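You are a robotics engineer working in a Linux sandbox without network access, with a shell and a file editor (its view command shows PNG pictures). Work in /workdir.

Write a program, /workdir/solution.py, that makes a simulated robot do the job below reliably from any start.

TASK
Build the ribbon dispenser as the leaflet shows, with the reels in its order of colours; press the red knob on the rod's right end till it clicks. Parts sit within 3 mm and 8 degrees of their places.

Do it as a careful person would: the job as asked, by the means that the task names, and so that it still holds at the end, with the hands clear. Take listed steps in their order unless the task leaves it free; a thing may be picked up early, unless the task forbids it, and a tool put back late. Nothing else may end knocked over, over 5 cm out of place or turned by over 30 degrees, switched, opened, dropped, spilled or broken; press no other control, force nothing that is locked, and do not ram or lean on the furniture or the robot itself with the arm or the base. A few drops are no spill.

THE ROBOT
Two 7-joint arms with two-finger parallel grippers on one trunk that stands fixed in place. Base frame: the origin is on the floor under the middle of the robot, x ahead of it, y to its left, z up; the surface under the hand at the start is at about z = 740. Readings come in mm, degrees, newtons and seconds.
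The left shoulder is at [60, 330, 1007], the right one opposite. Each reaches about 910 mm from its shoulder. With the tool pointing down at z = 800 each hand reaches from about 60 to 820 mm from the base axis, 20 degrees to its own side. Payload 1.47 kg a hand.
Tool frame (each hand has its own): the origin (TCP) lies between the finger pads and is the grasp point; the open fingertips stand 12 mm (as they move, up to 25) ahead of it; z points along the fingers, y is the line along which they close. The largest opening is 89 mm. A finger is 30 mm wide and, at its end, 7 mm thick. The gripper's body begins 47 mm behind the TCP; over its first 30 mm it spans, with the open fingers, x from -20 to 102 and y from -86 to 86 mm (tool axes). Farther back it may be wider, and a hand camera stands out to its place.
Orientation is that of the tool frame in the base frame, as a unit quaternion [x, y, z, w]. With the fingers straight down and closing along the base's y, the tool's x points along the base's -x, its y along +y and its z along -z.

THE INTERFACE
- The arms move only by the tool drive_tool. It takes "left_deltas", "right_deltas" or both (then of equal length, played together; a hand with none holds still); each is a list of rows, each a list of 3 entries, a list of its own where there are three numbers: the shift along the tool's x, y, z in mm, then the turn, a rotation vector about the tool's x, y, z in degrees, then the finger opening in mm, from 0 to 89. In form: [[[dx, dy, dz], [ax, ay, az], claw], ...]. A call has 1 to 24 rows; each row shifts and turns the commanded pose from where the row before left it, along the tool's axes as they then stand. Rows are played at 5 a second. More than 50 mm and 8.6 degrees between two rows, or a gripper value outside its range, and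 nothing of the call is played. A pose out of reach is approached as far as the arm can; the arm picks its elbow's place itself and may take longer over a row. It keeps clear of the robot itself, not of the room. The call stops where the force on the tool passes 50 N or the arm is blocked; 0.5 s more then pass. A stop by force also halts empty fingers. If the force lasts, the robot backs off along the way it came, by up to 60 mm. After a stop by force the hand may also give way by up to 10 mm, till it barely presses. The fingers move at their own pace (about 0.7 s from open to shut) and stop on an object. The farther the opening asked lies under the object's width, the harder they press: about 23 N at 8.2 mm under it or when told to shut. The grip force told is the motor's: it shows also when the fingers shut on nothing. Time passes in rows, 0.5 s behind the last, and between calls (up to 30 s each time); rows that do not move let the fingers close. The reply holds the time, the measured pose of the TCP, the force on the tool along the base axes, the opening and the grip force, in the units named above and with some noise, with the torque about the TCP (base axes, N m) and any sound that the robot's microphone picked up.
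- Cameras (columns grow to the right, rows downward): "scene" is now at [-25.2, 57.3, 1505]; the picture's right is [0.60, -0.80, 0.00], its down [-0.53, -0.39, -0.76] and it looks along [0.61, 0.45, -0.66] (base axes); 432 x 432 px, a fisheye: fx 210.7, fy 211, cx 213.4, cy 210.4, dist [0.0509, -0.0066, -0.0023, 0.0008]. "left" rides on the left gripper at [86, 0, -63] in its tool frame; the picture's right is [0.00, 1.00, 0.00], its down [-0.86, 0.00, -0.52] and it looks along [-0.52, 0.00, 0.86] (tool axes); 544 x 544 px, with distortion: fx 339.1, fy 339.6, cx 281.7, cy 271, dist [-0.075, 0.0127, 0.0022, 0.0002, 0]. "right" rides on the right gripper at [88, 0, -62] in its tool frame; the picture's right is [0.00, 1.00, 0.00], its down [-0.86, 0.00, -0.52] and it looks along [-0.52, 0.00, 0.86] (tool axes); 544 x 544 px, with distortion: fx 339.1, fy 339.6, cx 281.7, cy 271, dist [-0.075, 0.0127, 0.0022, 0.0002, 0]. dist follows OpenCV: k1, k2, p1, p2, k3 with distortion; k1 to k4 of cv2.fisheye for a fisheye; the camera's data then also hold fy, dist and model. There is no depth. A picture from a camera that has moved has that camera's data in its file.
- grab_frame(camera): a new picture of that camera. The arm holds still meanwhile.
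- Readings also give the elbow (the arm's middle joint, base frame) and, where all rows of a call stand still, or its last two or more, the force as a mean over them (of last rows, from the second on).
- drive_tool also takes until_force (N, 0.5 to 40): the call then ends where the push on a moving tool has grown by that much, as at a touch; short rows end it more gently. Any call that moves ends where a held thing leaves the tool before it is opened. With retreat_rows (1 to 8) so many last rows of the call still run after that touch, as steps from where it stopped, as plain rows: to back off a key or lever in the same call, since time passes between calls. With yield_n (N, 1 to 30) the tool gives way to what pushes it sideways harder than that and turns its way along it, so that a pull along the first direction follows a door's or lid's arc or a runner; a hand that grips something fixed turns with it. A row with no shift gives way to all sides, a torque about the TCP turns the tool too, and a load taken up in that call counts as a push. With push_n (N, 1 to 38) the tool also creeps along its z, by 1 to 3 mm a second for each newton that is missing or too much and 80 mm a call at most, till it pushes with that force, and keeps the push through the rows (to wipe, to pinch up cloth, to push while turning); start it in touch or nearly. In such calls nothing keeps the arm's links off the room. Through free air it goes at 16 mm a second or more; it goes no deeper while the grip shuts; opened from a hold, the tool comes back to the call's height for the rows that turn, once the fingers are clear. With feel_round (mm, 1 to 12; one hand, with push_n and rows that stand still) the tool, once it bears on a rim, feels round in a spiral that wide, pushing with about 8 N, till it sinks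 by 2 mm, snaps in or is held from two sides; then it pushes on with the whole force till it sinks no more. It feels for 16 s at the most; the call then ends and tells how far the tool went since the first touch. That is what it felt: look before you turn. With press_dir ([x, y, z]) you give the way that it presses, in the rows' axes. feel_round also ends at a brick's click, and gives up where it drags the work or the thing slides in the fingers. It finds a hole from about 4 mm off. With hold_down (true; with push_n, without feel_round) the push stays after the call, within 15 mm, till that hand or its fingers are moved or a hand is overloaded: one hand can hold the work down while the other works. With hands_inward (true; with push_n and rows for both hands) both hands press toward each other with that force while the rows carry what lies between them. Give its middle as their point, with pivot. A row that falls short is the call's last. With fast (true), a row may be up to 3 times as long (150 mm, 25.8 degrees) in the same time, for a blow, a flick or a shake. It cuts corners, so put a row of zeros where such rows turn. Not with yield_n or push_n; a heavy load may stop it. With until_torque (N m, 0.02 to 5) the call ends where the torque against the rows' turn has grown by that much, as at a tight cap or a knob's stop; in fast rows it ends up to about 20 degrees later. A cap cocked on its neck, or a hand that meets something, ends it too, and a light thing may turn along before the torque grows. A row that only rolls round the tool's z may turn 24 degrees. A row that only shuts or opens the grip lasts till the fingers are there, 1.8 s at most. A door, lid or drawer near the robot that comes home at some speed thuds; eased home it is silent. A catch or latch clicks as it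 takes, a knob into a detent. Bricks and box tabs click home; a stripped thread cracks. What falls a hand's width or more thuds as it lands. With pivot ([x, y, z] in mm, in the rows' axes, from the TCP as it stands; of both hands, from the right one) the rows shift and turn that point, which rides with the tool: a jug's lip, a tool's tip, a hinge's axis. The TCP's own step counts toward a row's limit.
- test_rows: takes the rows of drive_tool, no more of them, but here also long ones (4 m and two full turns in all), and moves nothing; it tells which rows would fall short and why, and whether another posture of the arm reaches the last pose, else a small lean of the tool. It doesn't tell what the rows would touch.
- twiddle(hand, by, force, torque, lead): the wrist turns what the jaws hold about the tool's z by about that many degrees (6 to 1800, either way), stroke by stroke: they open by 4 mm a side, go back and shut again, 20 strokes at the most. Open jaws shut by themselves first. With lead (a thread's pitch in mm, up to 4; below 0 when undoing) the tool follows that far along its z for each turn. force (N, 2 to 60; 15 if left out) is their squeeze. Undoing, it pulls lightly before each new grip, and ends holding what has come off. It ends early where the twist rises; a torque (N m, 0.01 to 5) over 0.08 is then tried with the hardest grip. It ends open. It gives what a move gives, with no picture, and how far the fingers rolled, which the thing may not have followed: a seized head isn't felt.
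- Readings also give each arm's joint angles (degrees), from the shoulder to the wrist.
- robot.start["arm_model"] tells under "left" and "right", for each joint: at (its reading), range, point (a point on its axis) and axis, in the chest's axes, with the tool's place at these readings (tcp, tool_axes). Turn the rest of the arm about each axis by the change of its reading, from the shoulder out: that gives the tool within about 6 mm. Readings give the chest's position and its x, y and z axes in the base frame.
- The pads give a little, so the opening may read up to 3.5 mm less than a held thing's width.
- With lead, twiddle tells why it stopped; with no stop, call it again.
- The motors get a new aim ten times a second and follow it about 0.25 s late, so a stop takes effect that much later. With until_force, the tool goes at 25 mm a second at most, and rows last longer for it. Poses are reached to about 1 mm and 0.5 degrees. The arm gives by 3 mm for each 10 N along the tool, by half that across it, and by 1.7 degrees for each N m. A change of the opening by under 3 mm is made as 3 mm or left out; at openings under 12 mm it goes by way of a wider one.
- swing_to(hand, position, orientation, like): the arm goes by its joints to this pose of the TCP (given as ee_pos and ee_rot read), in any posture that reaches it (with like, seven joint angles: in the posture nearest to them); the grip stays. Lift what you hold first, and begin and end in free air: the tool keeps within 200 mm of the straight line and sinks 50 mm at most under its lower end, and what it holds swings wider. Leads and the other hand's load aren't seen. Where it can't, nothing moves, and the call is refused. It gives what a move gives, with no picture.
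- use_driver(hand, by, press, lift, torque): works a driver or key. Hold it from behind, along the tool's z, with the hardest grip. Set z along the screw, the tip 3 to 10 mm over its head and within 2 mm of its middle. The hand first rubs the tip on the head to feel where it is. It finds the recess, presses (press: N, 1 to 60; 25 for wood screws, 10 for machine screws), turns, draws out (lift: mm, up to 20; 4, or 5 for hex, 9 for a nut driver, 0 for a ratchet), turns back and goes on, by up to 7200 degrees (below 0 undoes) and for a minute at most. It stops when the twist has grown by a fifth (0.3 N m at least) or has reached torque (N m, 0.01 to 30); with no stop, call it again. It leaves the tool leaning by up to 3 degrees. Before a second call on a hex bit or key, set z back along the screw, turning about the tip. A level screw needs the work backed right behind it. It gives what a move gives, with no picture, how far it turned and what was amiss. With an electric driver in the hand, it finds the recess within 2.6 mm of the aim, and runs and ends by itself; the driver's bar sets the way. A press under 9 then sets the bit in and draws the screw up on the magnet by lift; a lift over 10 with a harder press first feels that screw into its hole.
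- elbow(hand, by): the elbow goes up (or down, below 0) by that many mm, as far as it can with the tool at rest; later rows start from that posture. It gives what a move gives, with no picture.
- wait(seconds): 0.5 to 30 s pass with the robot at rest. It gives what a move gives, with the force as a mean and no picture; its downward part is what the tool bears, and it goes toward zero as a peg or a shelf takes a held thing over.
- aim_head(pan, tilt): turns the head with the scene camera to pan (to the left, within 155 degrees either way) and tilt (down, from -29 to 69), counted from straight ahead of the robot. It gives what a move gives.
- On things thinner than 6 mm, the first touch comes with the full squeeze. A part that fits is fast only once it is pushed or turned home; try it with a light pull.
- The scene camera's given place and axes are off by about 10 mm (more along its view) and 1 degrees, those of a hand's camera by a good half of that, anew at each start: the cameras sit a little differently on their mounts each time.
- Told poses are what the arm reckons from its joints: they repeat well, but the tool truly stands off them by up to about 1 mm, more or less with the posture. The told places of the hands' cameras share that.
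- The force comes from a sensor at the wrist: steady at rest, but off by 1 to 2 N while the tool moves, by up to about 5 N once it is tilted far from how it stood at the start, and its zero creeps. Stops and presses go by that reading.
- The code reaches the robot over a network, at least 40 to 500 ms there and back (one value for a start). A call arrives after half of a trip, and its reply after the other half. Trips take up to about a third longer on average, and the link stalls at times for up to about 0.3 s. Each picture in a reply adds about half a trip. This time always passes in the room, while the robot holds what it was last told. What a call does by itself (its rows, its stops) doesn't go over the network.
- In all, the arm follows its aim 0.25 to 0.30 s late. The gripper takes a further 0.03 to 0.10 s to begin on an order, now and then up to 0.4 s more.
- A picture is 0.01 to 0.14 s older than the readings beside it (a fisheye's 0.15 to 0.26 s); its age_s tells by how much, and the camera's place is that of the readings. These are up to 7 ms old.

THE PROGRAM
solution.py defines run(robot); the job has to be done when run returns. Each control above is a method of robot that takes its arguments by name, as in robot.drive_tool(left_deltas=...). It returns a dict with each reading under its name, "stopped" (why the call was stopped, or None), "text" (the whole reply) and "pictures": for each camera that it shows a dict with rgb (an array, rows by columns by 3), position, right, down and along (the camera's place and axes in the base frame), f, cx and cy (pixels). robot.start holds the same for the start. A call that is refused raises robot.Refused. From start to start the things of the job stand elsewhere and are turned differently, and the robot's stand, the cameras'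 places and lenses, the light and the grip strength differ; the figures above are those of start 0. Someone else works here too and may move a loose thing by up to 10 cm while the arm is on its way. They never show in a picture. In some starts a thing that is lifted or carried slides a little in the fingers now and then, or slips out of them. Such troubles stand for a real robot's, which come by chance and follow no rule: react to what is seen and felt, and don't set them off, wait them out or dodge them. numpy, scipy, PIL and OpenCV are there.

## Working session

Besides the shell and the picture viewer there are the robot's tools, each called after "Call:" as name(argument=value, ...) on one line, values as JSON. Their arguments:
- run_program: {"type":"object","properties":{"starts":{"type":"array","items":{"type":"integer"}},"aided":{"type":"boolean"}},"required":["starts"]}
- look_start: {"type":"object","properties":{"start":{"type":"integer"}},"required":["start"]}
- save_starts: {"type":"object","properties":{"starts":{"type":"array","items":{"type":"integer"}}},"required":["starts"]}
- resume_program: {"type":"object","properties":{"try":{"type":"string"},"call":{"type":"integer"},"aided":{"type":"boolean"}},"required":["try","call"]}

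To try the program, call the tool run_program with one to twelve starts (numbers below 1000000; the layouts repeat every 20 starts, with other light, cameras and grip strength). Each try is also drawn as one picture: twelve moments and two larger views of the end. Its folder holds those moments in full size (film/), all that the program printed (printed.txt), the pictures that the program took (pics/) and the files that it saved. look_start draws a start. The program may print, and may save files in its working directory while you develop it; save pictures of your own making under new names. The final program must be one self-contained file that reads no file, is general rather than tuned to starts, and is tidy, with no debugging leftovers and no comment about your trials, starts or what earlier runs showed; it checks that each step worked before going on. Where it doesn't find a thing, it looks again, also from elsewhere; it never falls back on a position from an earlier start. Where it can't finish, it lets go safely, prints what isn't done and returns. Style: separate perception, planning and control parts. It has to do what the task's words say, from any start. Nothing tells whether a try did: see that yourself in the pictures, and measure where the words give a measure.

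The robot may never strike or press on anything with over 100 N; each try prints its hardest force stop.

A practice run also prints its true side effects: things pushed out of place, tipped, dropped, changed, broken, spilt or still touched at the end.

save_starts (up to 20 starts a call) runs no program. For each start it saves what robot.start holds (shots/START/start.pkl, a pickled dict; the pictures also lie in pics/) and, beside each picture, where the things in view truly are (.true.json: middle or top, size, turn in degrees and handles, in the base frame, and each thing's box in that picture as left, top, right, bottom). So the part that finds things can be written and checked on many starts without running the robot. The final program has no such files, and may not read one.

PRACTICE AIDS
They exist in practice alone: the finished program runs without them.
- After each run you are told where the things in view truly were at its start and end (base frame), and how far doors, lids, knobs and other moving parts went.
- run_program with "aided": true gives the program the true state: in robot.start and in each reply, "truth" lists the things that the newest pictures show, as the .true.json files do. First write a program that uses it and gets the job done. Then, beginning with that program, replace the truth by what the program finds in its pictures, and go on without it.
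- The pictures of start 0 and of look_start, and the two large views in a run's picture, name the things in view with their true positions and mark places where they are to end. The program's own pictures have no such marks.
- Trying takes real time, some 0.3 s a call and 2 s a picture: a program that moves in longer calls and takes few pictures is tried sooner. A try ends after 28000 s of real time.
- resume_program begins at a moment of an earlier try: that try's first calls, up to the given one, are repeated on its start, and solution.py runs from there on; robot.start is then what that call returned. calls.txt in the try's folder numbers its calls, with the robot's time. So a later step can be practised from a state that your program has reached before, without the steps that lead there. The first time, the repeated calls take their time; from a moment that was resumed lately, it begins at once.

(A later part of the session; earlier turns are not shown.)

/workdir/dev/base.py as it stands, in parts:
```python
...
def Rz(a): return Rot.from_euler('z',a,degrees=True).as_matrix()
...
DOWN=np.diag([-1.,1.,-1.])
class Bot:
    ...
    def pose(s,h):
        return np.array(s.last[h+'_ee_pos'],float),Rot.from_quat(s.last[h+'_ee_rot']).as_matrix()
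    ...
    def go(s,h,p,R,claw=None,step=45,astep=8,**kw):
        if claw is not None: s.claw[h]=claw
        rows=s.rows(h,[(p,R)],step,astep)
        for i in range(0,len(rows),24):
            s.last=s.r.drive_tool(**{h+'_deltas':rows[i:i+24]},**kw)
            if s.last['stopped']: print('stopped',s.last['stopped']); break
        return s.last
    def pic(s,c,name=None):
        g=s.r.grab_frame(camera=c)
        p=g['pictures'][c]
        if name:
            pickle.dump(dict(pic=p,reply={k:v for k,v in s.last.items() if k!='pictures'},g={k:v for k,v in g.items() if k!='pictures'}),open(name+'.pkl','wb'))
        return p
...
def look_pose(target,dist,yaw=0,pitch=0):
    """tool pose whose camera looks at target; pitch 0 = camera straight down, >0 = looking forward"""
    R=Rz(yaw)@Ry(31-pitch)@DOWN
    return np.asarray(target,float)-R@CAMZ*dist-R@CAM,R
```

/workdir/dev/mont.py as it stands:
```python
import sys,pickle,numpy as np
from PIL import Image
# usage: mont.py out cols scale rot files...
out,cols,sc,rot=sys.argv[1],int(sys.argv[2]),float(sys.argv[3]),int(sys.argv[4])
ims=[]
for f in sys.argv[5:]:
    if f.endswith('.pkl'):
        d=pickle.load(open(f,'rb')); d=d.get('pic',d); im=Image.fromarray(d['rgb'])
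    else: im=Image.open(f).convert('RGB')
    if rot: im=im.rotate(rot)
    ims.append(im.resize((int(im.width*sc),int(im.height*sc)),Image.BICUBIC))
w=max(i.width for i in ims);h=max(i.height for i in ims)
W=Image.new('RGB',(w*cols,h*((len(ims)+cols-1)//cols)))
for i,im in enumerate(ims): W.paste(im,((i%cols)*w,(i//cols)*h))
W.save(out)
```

View /workdir/pics/a.png

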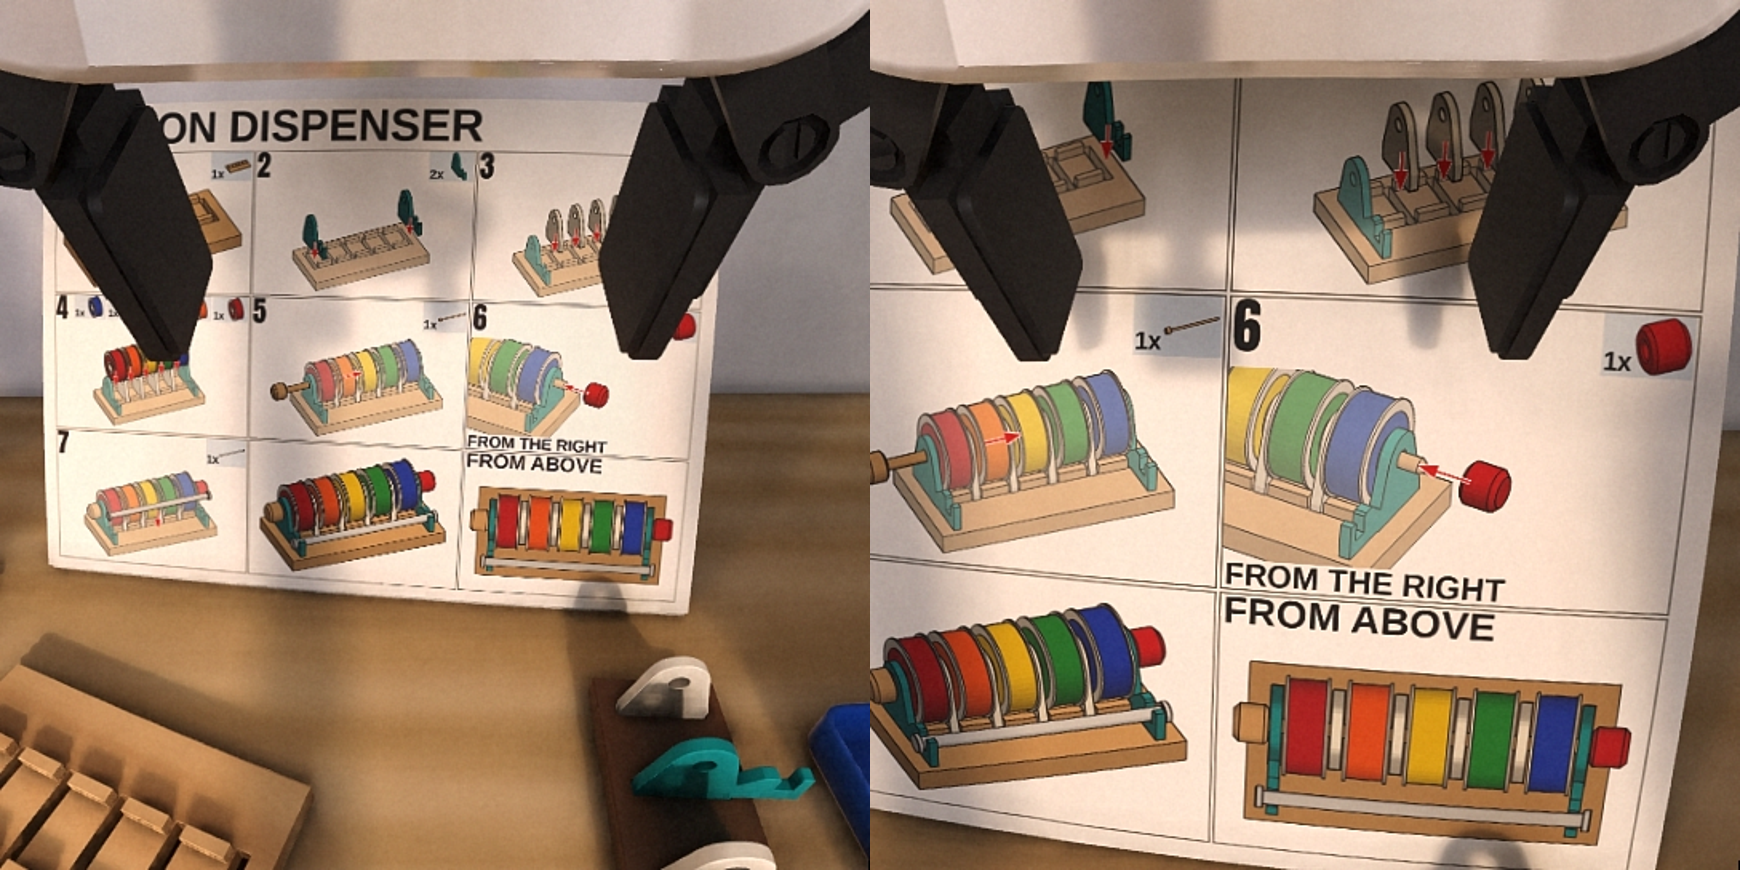

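View /workdir/runs/004_start3/pics/000_left.png

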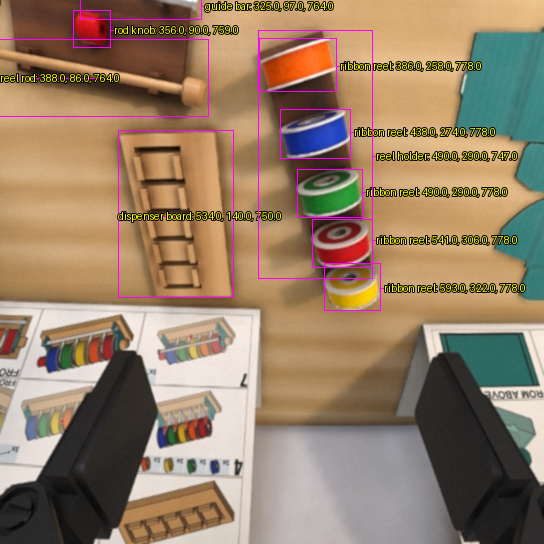

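```bash
cd /workdir; cat > dev/cam.py <<'EOF'
import numpy as np, cv2
def project(pic,P):
    P=np.asarray(P,float); sh=P.shape[:-1]
    Q=(P.reshape(-1,3)-pic['position'])@np.array([pic['right'],pic['down'],pic['along']]).T
    z=np.maximum(Q[:,2],1e-3); x=Q[:,0]/z; y=Q[:,1]/z; d=pic['dist']
    if pic['model']=='fisheye':
        r=np.hypot(Q[:,0],Q[:,1])+1e-9; th=np.arctan2(r,Q[:,2]); t2=th*th
        k=th*(1+t2*(d[0]+t2*(d[1]+t2*(d[2]+t2*d[3]))))/r
        u,v=Q[:,0]*k,Q[:,1]*k
    else:
        r2=np.minimum(x*x+y*y,4); k=1+r2*(d[0]+r2*(d[1]+r2*d[4]))
        u=x*k+2*d[2]*x*y+d[3]*(r2+2*x*x); v=y*k+d[2]*(r2+2*y*y)+2*d[3]*x*y
    return np.stack([u*pic['f']+pic['cx'],v*pic['fy']+pic['cy']],-1).reshape(sh+(2,))
def rays(pic,uv):
    uv=np.asarray(uv,float).reshape(-1,1,2)
    K=np.array([[pic['f'],0,pic['cx']],[0,pic['fy'],pic['cy']],[0,0,1]])
    if pic['model']=='fisheye': n=cv2.fisheye.undistortPoints(uv,K,np.array(pic['dist'],float))
    else: n=cv2.undistortPointsIter(uv,K,np.array(pic['dist'],float),None,None,(3,30,1e-6))
    n=n.reshape(-1,2); d=np.c_[n,np.ones(len(n))]@np.array([pic['right'],pic['down'],pic['along']])
    return d/np.linalg.norm(d,axis=1)[:,None]
def ortho(pic,origin,ex,ey,xr,yr,res):
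    xs=np.arange(xr[0],xr[1],res); ys=np.arange(yr[1],yr[0],-res)
    X,Y=np.meshgrid(xs,ys)
    P=np.asarray(origin,float)+X[...,None]*np.asarray(ex)+Y[...,None]*np.asarray(ey)
    uv=project(pic,P).astype(np.float32)
    return cv2.remap(pic['rgb'],uv[...,0],uv[...,1],cv2.INTER_CUBIC)
def grid(im,xr,yr,res,step=10):
    im=im.copy()
    for x in np.arange(np.ceil(xr[0]/step)*step,xr[1],step):
        c=int(round((x-xr[0])/res)); im[:,c]=im[:,c]*0.6+np.array([0,255,255])*0.4; cv2.putText(im,'%d'%x,(c+2,12),0,0.4,(255,255,0),1)
    for y in np.arange(np.ceil(yr[0]/step)*step,yr[1],step):
        r=int(round((yr[1]-y)/res))
        if r<im.shape[0]: im[r]=im[r]*0.6+np.array([0,255,255])*0.4; cv2.putText(im,'%d'%y,(2,r-2),0,0.4,(255,255,0),1)
    return im
EOF
python3 - <<'EOF'
import sys; sys.path.insert(0,'/workdir/dev')
from cam import *
import pickle
from PIL import Image
ims=[]
for i in range(20):
    d=pickle.load(open(f'/workdir/shots/{i}/start.pkl','rb'))
    ims.append(ortho(d['pictures']['scene'],[0,0,760],[0,-1,0],[1,0,0],(-500,450),(150,1000),2.5))
W=np.vstack([np.hstack(ims[k*5:k*5+5]) for k in range(4)])
Image.fromarray(W).save('/workdir/pics/c.png')
EOF
```

```text
(no output)
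```

View /workdir/pics/c.png

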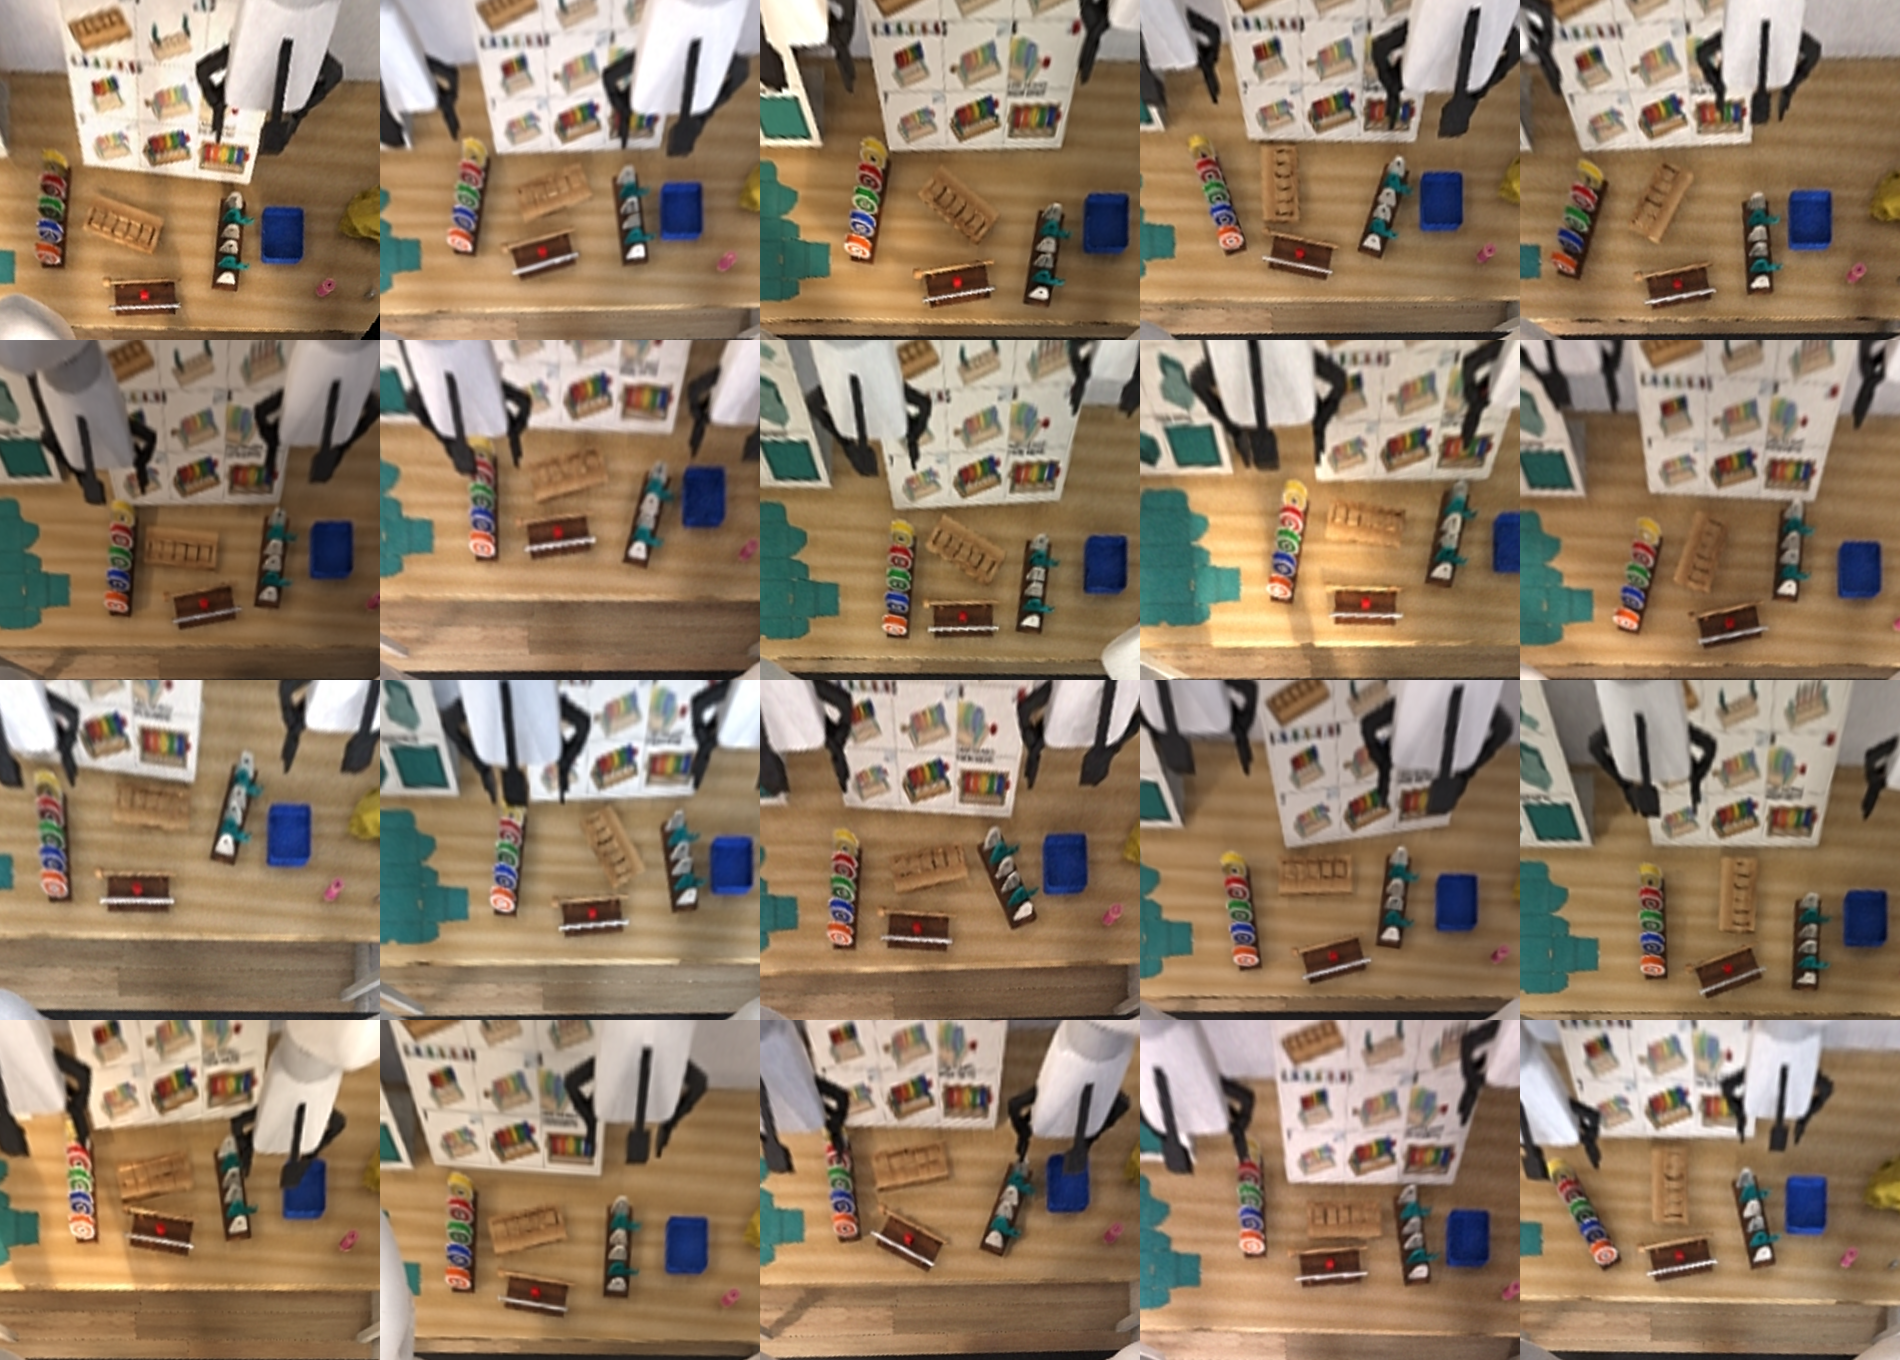

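```bash
cd /workdir; python3 - <<'EOF'
import sys; sys.path.insert(0,'/workdir/dev')
from cam import *
import pickle
from PIL import Image
from scipy.spatial.transform import Rotation as Rot
np.set_printoptions(precision=3,suppress=True,linewidth=200)
ims=[]
for i in range(20):
    d=pickle.load(open(f'/workdir/shots/{i}/start.pkl','rb'))
    for h in ('left','right'):
        p=d['pictures'][h]; R=Rot.from_quat(d[h+'_ee_rot']).as_matrix()
        if i<7: print(i,h,R.T@(p['position']-d[h+'_ee_pos']),R.T@p['right'],R.T@p['along'],p['f'],p['fy'],p['cx'],p['cy'],p['dist'],p['rgb'].shape)
    ims.append(d['pictures']['right']['rgb'][280:])
    print(d['pictures']['scene']['f'],d['pictures']['scene']['rgb'].shape,end=' ') if i>=7 else 0
W=np.vstack([np.hstack(ims[k*3:k*3+3]) for k in range(4)])
Image.fromarray(W).save('/workdir/pics/c.png')
EOF
```

```text
0 left [ 85.3  -0.3 -63.7] [ 0.001  1.    -0.001] [-0.515  0.001  0.857] 339.1 339.6 281.7 271.0 [-0.075  0.013  0.002  0.     0.   ] (544, 544, 3)
0 right [ 86.878  -0.052 -61.774] [-0.001  1.    -0.001] [-0.514  0.001  0.858] 339.1 339.6 281.7 271.0 [-0.075  0.013  0.002  0.     0.   ] (544, 544, 3)
1 left [ 87.2  -0.8 -63.5] [ 0.001  1.    -0.001] [-0.517  0.001  0.856] 339.1 339.6 281.7 271.0 [-0.075  0.013  0.002  0.     0.   ] (544, 544, 3)
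1 right [ 87.025  -0.5   -62.825] [ 0.001  1.    -0.001] [-0.517  0.001  0.856] 339.1 339.6 281.7 271.0 [-0.075  0.013  0.002  0.     0.   ] (544, 544, 3)
2 left [ 86.499   0.673 -63.5  ] [-0.     1.    -0.001] [-0.517  0.001  0.856] 339.1 339.6 281.7 271.0 [-0.075  0.013  0.002  0.     0.   ] (544, 544, 3)
2 right [ 86.599   0.347 -63.001] [ 0.001  1.    -0.002] [-0.517  0.002  0.856] 339.1 339.6 281.7 271.0 [-0.075  0.013  0.002  0.     0.   ] (544, 544, 3)
3 left [ 86.829  -0.953 -63.325] [-0.  1. -0.] [-0.516 -0.     0.856] 339.1 339.6 281.7 271.0 [-0.075  0.013  0.002  0.     0.   ] (544, 544, 3)
3 right [ 86.427  -1.052 -62.525] [0. 1. 0.] [-0.516  0.     0.857] 339.1 339.6 281.7 271.0 [-0.075  0.013  0.002  0.     0.   ] (544, 544, 3)
4 left [ 87.127   0.1   -63.526] [ 0.     1.    -0.001] [-0.517  0.001  0.856] 339.1 339.6 281.7 271.0 [-0.075  0.013  0.002  0.     0.   ] (544, 544, 3)
4 right [ 86.675  -0.127 -62.973] [-0.001  1.    -0.002] [-0.515  0.001  0.857] 339.1 339.6 281.7 271.0 [-0.075  0.013  0.002  0.     0.   ] (544, 544, 3)
5 left [ 86.4  -0.6 -63.3] [ 0.001  1.    -0.001] [-0.518  0.002  0.856] 339.1 339.6 281.7 271.0 [-0.075  0.013  0.002  0.     0.   ] (544, 544, 3)
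5 right [ 86.225  -0.425 -62.427] [-0.     1.    -0.002] [-0.518  0.001  0.855] 339.1 339.6 281.7 271.0 [-0.075  0.013  0.002  0.     0.   ] (544, 544, 3)
6 left [ 85.975   0.801 -63.674] [ 0.002  1.    -0.   ] [-0.515  0.001  0.857] 339.1 339.6 281.7 271.0 [-0.075  0.013  0.002  0.     0.   ] (544, 544, 3)
6 right [ 86.5   0.6 -62.9] [0.003 1.    0.001] [-0.516  0.001  0.857] 339.1 339.6 281.7 271.0 [-0.075  0.013  0.002  0.     0.   ] (544, 544, 3)
210.7 (432, 432, 3) 210.7 (432, 432, 3) 210.7 (432, 432, 3) 210.7 (432, 432, 3) 210.7 (432, 432, 3) 210.7 (432, 432, 3) 210.7 (432, 432, 3) 210.7 (432, 432, 3) 210.7 (432, 432, 3) 210.7 (432, 432, 3) 210.7 (432, 432, 3) 210.7 (432, 432, 3) 210.7 (432, 432, 3) 
```

View /workdir/pics/c.png

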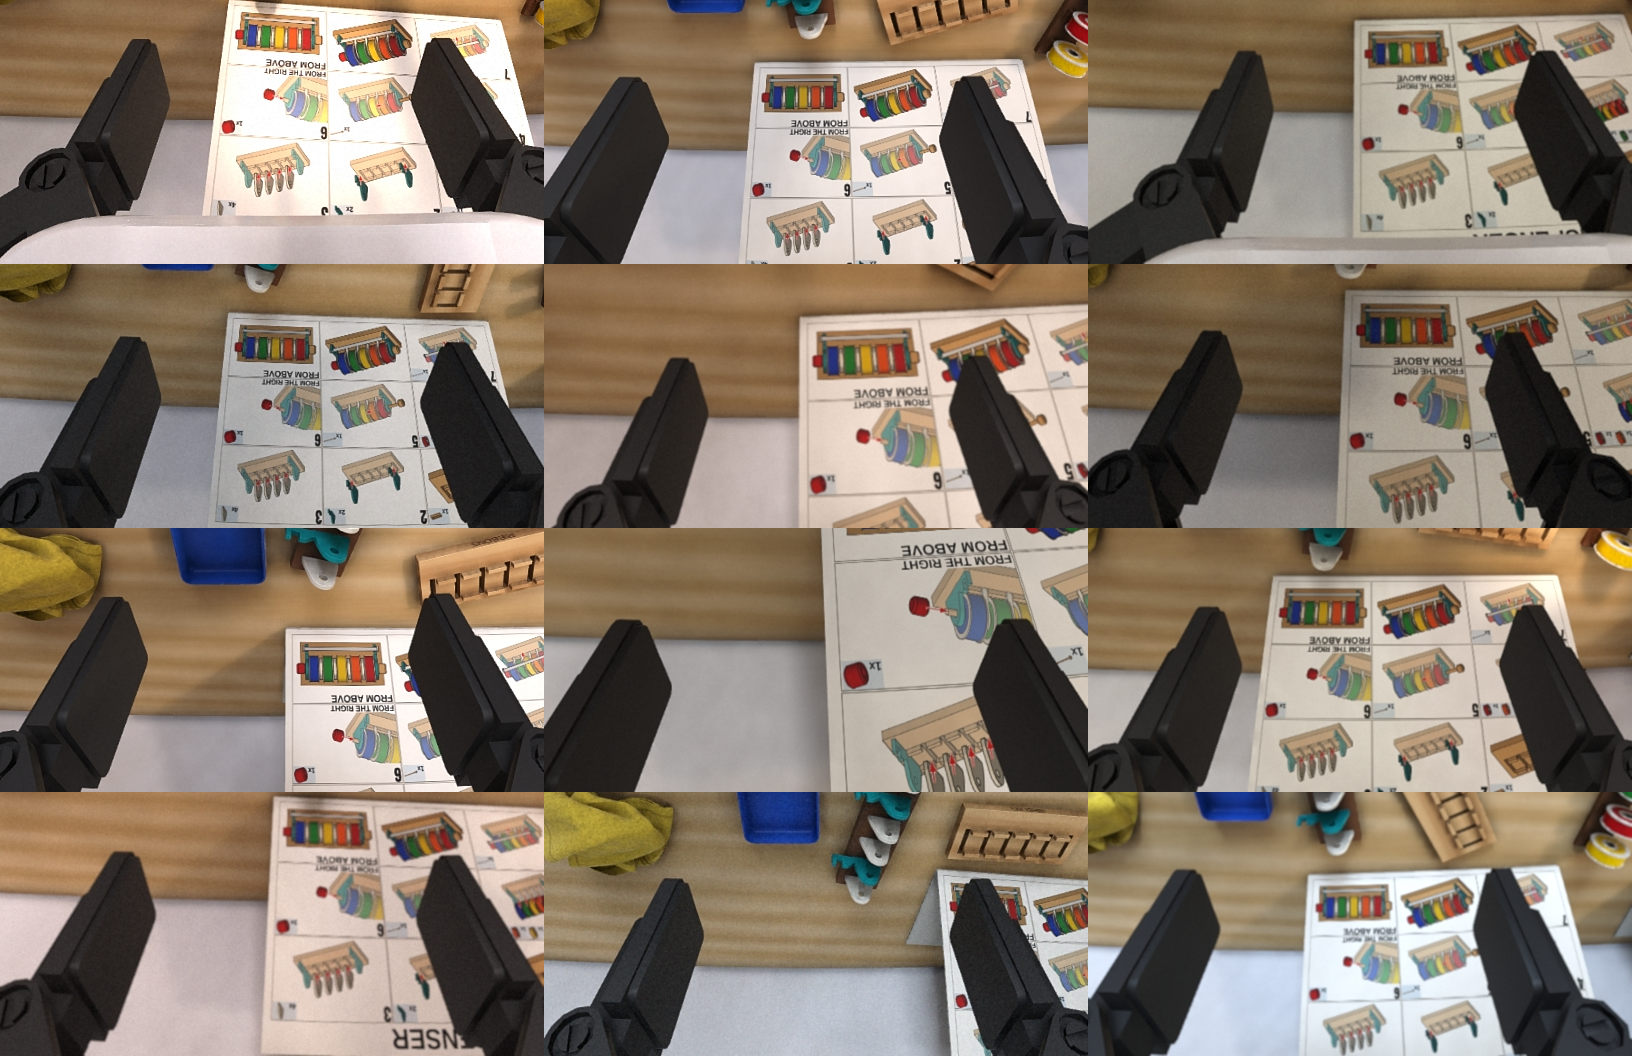

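```bash
cd /workdir && cat dev/base.py > solution.py; cat >> solution.py <<'EOF'
def run(robot):
    np.set_printoptions(precision=2,suppress=True)
    b=Bot(robot)
    T={t['name']:t for t in robot.start['truth']}
    B=np.array(T['dispenser board']['centre']); by=T['dispenser board']['yaw']+90
    K=np.array(T['rod knob']['centre']); ky=T['rod knob']['yaw']+180
    b.go('left',[400,480,1050],DOWN)
    h='right'; n=0
    def view(h,t,d,y,pt,name):
        p,R=look_pose(t,d,y,pt)
        q,Q=b.pose(h)
        if np.linalg.norm(p-q)>150 and min(p[2],q[2])<880:
            rows=b.rows(h,[([q[0],q[1],max(q[2],900)],Q),([p[0],p[1],max(p[2],900)],R)])
            for i in range(0,len(rows),24): b.last=robot.drive_tool(**{h+'_deltas':rows[i:i+24]})
        r=b.go(h,p,R); e1=b.pose(h)[0]-p
        b.last=robot.wait(seconds=0.5); e2=b.pose(h)[0]-p
        print(name,p,e1,e2,b.last[h+'_joint angles'])
        b.pic(h,name)
    for i,(d,y,pt) in enumerate([(300,0,20),(200,by,10),(170,by,45),(190,by-45,30),(200,by-90,25),(170,by-90,50),(220,by-135,25),(220,by-180,30),(220,by-100,5)]):
        view(h,B,d,y,pt,f'rb{i}')
    for i,(off,d,y,pt) in enumerate([(0,200,ky-90,20),(0,150,ky-90,55),(0,190,ky-40,30),(0,200,ky,15),(-70,140,ky,30),(70,140,ky,30)]):
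        view(h,K+Rz(ky)@[0,off,0],d,y,pt,f'rk{i}')
    C=[np.array(t['centre']) for t in robot.start['truth'] if t['name'] in('end cheek','reel divider')]
    C.sort(key=lambda c:c[0])
    for i,(k,d,y,pt) in enumerate([(2,220,0,20),(1,160,0,50),(0,150,-20,60),(1,170,-50,40),(3,200,-90,20)]):
        view(h,C[k],d,y,pt,f'rp{i}')
    # command bookkeeping
    b.go(h,[400,-200,950],DOWN)
    for k in range(3):
        b.last=robot.drive_tool(right_deltas=[[[0,0,0],[0,0,0],89]]); print('zero',b.pose(h)[0],b.last['t'])
    for k in range(4):
        b.last=robot.drive_tool(right_deltas=[[[0,40*(-1)**k,0],[0,0,0],89]]); print('40',b.pose(h)[0],b.last['t'])
    for k in range(4):
        b.last=robot.drive_tool(right_deltas=[[[0,0.3,0],[0,0,0],89]]); print('.3',b.pose(h)[0],b.last['t'])
    b.go(h,[400,-300,1000],DOWN)
    h='left'
    Rl=[np.array(t['centre']) for t in robot.start['truth'] if t['name']=='ribbon reel']; Rl.sort(key=lambda c:c[0])
    for i,(t,d,y,pt) in enumerate([(Rl[2],260,10,20),(Rl[0],150,10,60),(Rl[0],160,40,45),(Rl[1],190,80,20),(B,220,90,20),(B,200,45,35),(B,250,10,20),(K,200,90,25),(K,150,ky+90,55)]):
        view(h,t,d,y,pt,f'l{i}')
    print(b.last['text'])
EOF
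```

```text
(no output)
```

Call:
run_program(starts=[1], aided=true)

```text
start 1: the program ran to its end; ended at 114 s after 106 calls; force stops 0; side effects: none; picture: runs/005_start1/film.png
truly, at the start (base frame, mm): dispenser board middle [543.0, 64.0, 750.0], turned -71.0 degrees; end cheek middle [414.0, -155.0, 771.0], turned 6.0 degrees; reel divider middle [375.0, -144.0, 771.0], turned 6.0 degrees; reel divider middle [450.0, -136.0, 771.0], turned 6.0 degrees; reel divider middle [488.0, -131.0, 771.0], turned 6.0 degrees; reel divider middle [563.0, -123.0, 771.0], turned 6.0 degrees; end cheek middle [527.0, -142.0, 771.0], turned 6.0 degrees; ribbon reel middle [571.0, 263.0, 778.0], turned -10.0 degrees; ribbon reel middle [412.0, 292.0, 778.0], turned 170.0 degrees; ribbon reel middle [625.0, 254.0, 778.0], turned 170.0 degrees; ribbon reel middle [518.0, 273.0, 778.0], turned 170.0 degrees; ribbon reel middle [465.0, 282.0, 778.0], turned 170.0 degrees; reel rod middle [417.0, 101.0, 764.0], turned -166.0 degrees; guide bar middle [356.0, 83.0, 764.0], turned -166.0 degrees; rod knob middle [387.0, 90.0, 759.0], turned -166.0 degrees; reel holder middle [518.0, 273.0, 747.0], turned -10.0 degrees
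truly, at the end (base frame, mm): dispenser board middle [543.0, 64.0, 750.0], turned -71.0 degrees; end cheek middle [414.0, -155.0, 771.0], turned 6.0 degrees; reel divider middle [375.0, -144.0, 771.0], turned 6.0 degrees; reel divider middle [450.0, -136.0, 771.0], turned 6.0 degrees; reel divider middle [488.0, -131.0, 771.0], turned 6.0 degrees; reel divider middle [563.0, -123.0, 771.0], turned 6.0 degrees; end cheek middle [527.0, -142.0, 771.0], turned 6.0 degrees; ribbon reel middle [571.0, 263.0, 778.0], turned -10.0 degrees; ribbon reel middle [412.0, 292.0, 778.0], turned 170.0 degrees; ribbon reel middle [518.0, 273.0, 778.0], turned 170.0 degrees; ribbon reel middle [465.0, 282.0, 778.0], turned 170.0 degrees; reel rod middle [417.0, 101.0, 764.0], turned -166.0 degrees; guide bar middle [356.0, 83.0, 764.0], turned -166.0 degrees; rod knob middle [387.0, 90.0, 759.0], turned -166.0 degrees; rod holder middle [386.0, 90.0, 752.0], turned -76.0 degrees; upright holder middle [469.0, -134.0, 747.0], turned 6.0 degrees
truly, parts that move: teal mailer right wall top turns from 90 (shut) to 0 (open) degrees: -0 at the start, -0 to -0 on the way, -0 at the end; teal mailer right inner wall turns from 90 (shut) to 0 (open) degrees: -0 at the start, -0 to -0 on the way, -0 at the end
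p2 [ 352.9  -135.96  833.51] [-0.2  -0.54 -0.21] [-0.1  -0.54 -0.31] [24.3, -14.1, 18.0, 160.3, -50.1, 28.1, -74.0]
rp3 [ 405.27 -144.6   853.1 ] [-0.37  0.5  -0.2 ] [-0.37  0.4  -0.4 ] [25.2, -5.2, 6.8, 144.1, -13.3, 40.2, -88.0]
rp4 [ 488.   -136.06  880.98] [ 0.7  -0.44  0.02] [0.8  0.26 0.32] [19.6, 4.2, 1.1, 128.3, 14.8, 44.6, -79.6]
zero [ 399.1 -200.3  950. ] 71.6
zero [ 399.1 -200.3  950. ] 72.5
zero [ 399.1 -200.3  950. ] 73.4
40 [ 398.9 -160.1  949.6] 74.4
40 [ 399.2 -200.5  949.7] 75.2
40 [ 399.3 -159.5  949.3] 76.1
40 [ 399.6 -200.4  949.6] 77.0
.3 [ 399.2 -199.8  949.5] 77.8
.3 [ 399.2 -199.8  949.5] 78.7
.3 [ 399.2 -199.8  949.5] 79.5
.3 [ 399.  -198.7  949.6] 80.4
l0 [502.77 270.31 944.36] [ 0.43 -0.31  0.44] [ 0.33 -0.21  0.34] [113.0, -25.8, -97.0, 112.0, -21.1, 76.3, -145.2]
l1 [388.84 287.92 840.51] [-0.44  0.38 -0.61] [-0.44  0.38 -0.31] [45.5, -31.8, -47.6, 168.8, -85.3, 26.0, -96.4]
l2 [401.58 283.25 851.53] [ 0.22 -0.15  0.17] [ 0.22 -0.25  0.27] [57.0, -24.7, -46.6, 156.5, -46.4, 41.5, -92.9]
l3 [466.47 290.35 878.59] [ 0.63  0.65 -0.29] [ 0.43  0.65 -0.29] [75.6, -11.5, -73.9, 136.4, -0.1, 48.4, -97.5]
l4 [543.    62.22 878.78] [0.2  0.08 0.12] [-0.2   0.38  0.32] [75.2, 29.5, -56.6, 108.8, 42.2, 56.8, -91.4]
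l5 [526.33  47.33 857.55] [ 0.07 -0.23  0.05] [ 0.17 -0.23  0.05] [78.2, 31.2, -51.9, 108.1, 25.5, 53.1, -120.0]
l6 [531.14  61.91 906.97] [ 0.06  0.59 -0.17] [ 0.06  0.49 -0.27] [60.7, 29.6, -42.1, 93.9, 26.0, 74.8, -158.3]
l7 [387.    85.46 869.01] [-0.3   0.44 -0.01] [-0.2   0.44 -0.01] [85.9, -8.5, -51.0, 141.5, -2.7, 40.7, -53.2]
l8 [391.35  72.56 823.32] [-0.25  0.04 -0.42] [-0.45 -0.16 -0.22] [86.9, 24.6, -46.0, 118.6, 4.6, 64.2, -38.2]
t: 114.0
left_ee_pos: [390.9, 72.4, 823.1]
left_ee_rot: [0.771, -0.602, -0.166, -0.125]
left_force: [-0.1, 0.0, 0.4]
left_mean force: [-0.19, -0.02, 0.39]
left_moment: [-0.02, -0.02, -0.01]
left_gripper_width: 88.8
left_finger_force: 0.1
left_joint angles: [86.9, 24.6, -46.0, 118.6, 4.6, 64.2, -38.2]
left_elbow: [105.8, 177.0, 1258.0]
right_ee_pos: [400.2, -300.3, 1000.2]
right_ee_rot: [0.001, 1.0, 0.001, 0.0]
right_force: [0.1, 0.1, 0.1]
right_mean force: [0.19, -0.03, 0.05]
right_moment: [-0.03, 0.01, 0.0]
right_gripper_width: 88.8
right_finger_force: 0.2
right_joint angles: [17.8, -26.8, -11.0, 136.5, -5.2, 70.0, -170.1]
right_elbow: [-18.9, -365.9, 1292.0]
chest position: [0.1, -0.1, 1006.9]
chest axes: [[1.0, 0.0, 0.0], [0.0, 1.0, 0.0], [0.0, 0.0, 1.0]]
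head pan, tilt: [15.1, 60.6]
```

```bash
cd /workdir; R=runs/005_start1; head -20 $R/printed.txt; python3 dev/mont.py pics/a.png 3 1.1 180 $R/rb{1,2,4,5}.pkl $R/rk{1,4,5}.pkl $R/l{1,8}.pkl
```

```text
rb0 [513.85  64.   953.95] [-0.45  0.    1.25] [-0.45 -0.1   1.15] [44.1, 35.1, -9.0, 69.2, 11.8, 85.0, -145.7]
rb1 [565.77  71.84 857.43] [-12.17  -3.14  21.27] [-12.17  -3.14  21.57] [36.9, 69.1, -3.4, 21.7, 9.5, 106.9, -157.9]
rb2 [523.45  57.27 830.61] [-0.25  0.13 -1.11] [-0.05  0.23 -0.91] [47.0, 27.3, -6.4, 108.6, -4.7, 31.5, -153.9]
rb3 [534.81  67.99 850.53] [0.19 0.51 0.27] [0.19 0.41 0.27] [46.8, 36.0, -9.2, 86.4, 7.6, 58.3, -118.7]
rb4 [541.52  68.3  860.01] [-0.02 -0.7  -0.61] [-0.12 -0.5  -0.71] [50.2, 35.7, -16.1, 87.0, 17.8, 58.1, -81.2]
rb5 [534.01  90.12 828.5 ] [ 0.39 -0.22  0.4 ] [ 0.29 -0.22  0.5 ] [61.6, 50.2, -23.0, 69.5, 0.3, 71.1, -63.6]
rb6 [548.7   75.68 878.13] [ 0.5  -0.08  0.27] [ 0.6  -0.08  0.07] [58.6, 35.3, -25.5, 87.5, 20.9, 56.0, -37.4]
rb7 [565.8   71.85 876.51] [-0.8   0.55 -0.21] [-0.9   0.35 -0.41] [62.0, 43.8, -34.5, 76.4, 24.7, 66.6, 6.7]
rb8 [547.95  32.78 874.85] [ 0.45 -0.38 -0.05] [ 0.55 -0.38 -0.05] [39.8, 27.0, -11.9, 100.8, 40.0, 50.3, -95.1]
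rk0 [388.22  85.09 868.98] [-1.12  0.51 -0.08] [-1.42  0.51  0.02] [61.3, 14.4, -12.9, 118.1, 18.2, 43.1, -68.2]
rk1 [382.65 107.44 823.32] [ 0.35  0.16 -0.32] [ 0.35  0.06 -0.32] [73.2, 37.9, -16.8, 89.2, -7.1, 71.3, -42.5]
rk2 [378.81  93.99 859.53] [-0.11  0.41  0.27] [0.29 0.41 0.27] [55.9, 18.7, -3.4, 111.4, 2.8, 50.1, -103.1]
rk3 [401.19  93.54 868.12] [-0.39  0.06  0.38] [-0.19 -0.24  0.48] [45.6, 30.2, 2.4, 90.8, 8.1, 72.7, -149.3]
rk4 [419.35  25.92 816.23] [ 0.05  0.28 -0.33] [ 0.15  0.18 -0.73] [45.1, 19.3, -0.6, 118.8, 1.1, 42.6, -150.2]
rk5 [385.48 161.76 816.23] [ 0.32 -0.66  0.07] [-0.18  0.14 -0.13] [55.4, 33.1, 1.2, 96.7, 0.0, 50.9, -137.7]
rp0 [ 448.22 -136.    899.78] [-0.12 -0.2  -0.28] [-0.12 -0.1  -0.18] [34.2, 5.6, -10.0, 120.4, 5.9, 64.7, -158.8]
rp1 [ 394.04 -155.    843.07] [0.56 0.1  0.83] [0.36 0.3  0.53] [29.3, -12.9, -1.2, 159.2, -27.8, 18.9, -126.5]
rp2 [ 352.9  -135.96  833.51] [-0.2  -0.54 -0.21] [-0.1  -0.54 -0.31] [24.3, -14.1, 18.0, 160.3, -50.1, 28.1, -74.0]
rp3 [ 405.27 -144.6   853.1 ] [-0.37  0.5  -0.2 ] [-0.37  0.4  -0.4 ] [25.2, -5.2, 6.8, 144.1, -13.3, 40.2, -88.0]
rp4 [ 488.   -136.06  880.98] [ 0.7  -0.44  0.02] [0.8  0.26 0.32] [19.6, 4.2, 1.1, 128.3, 14.8, 44.6, -79.6]
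```

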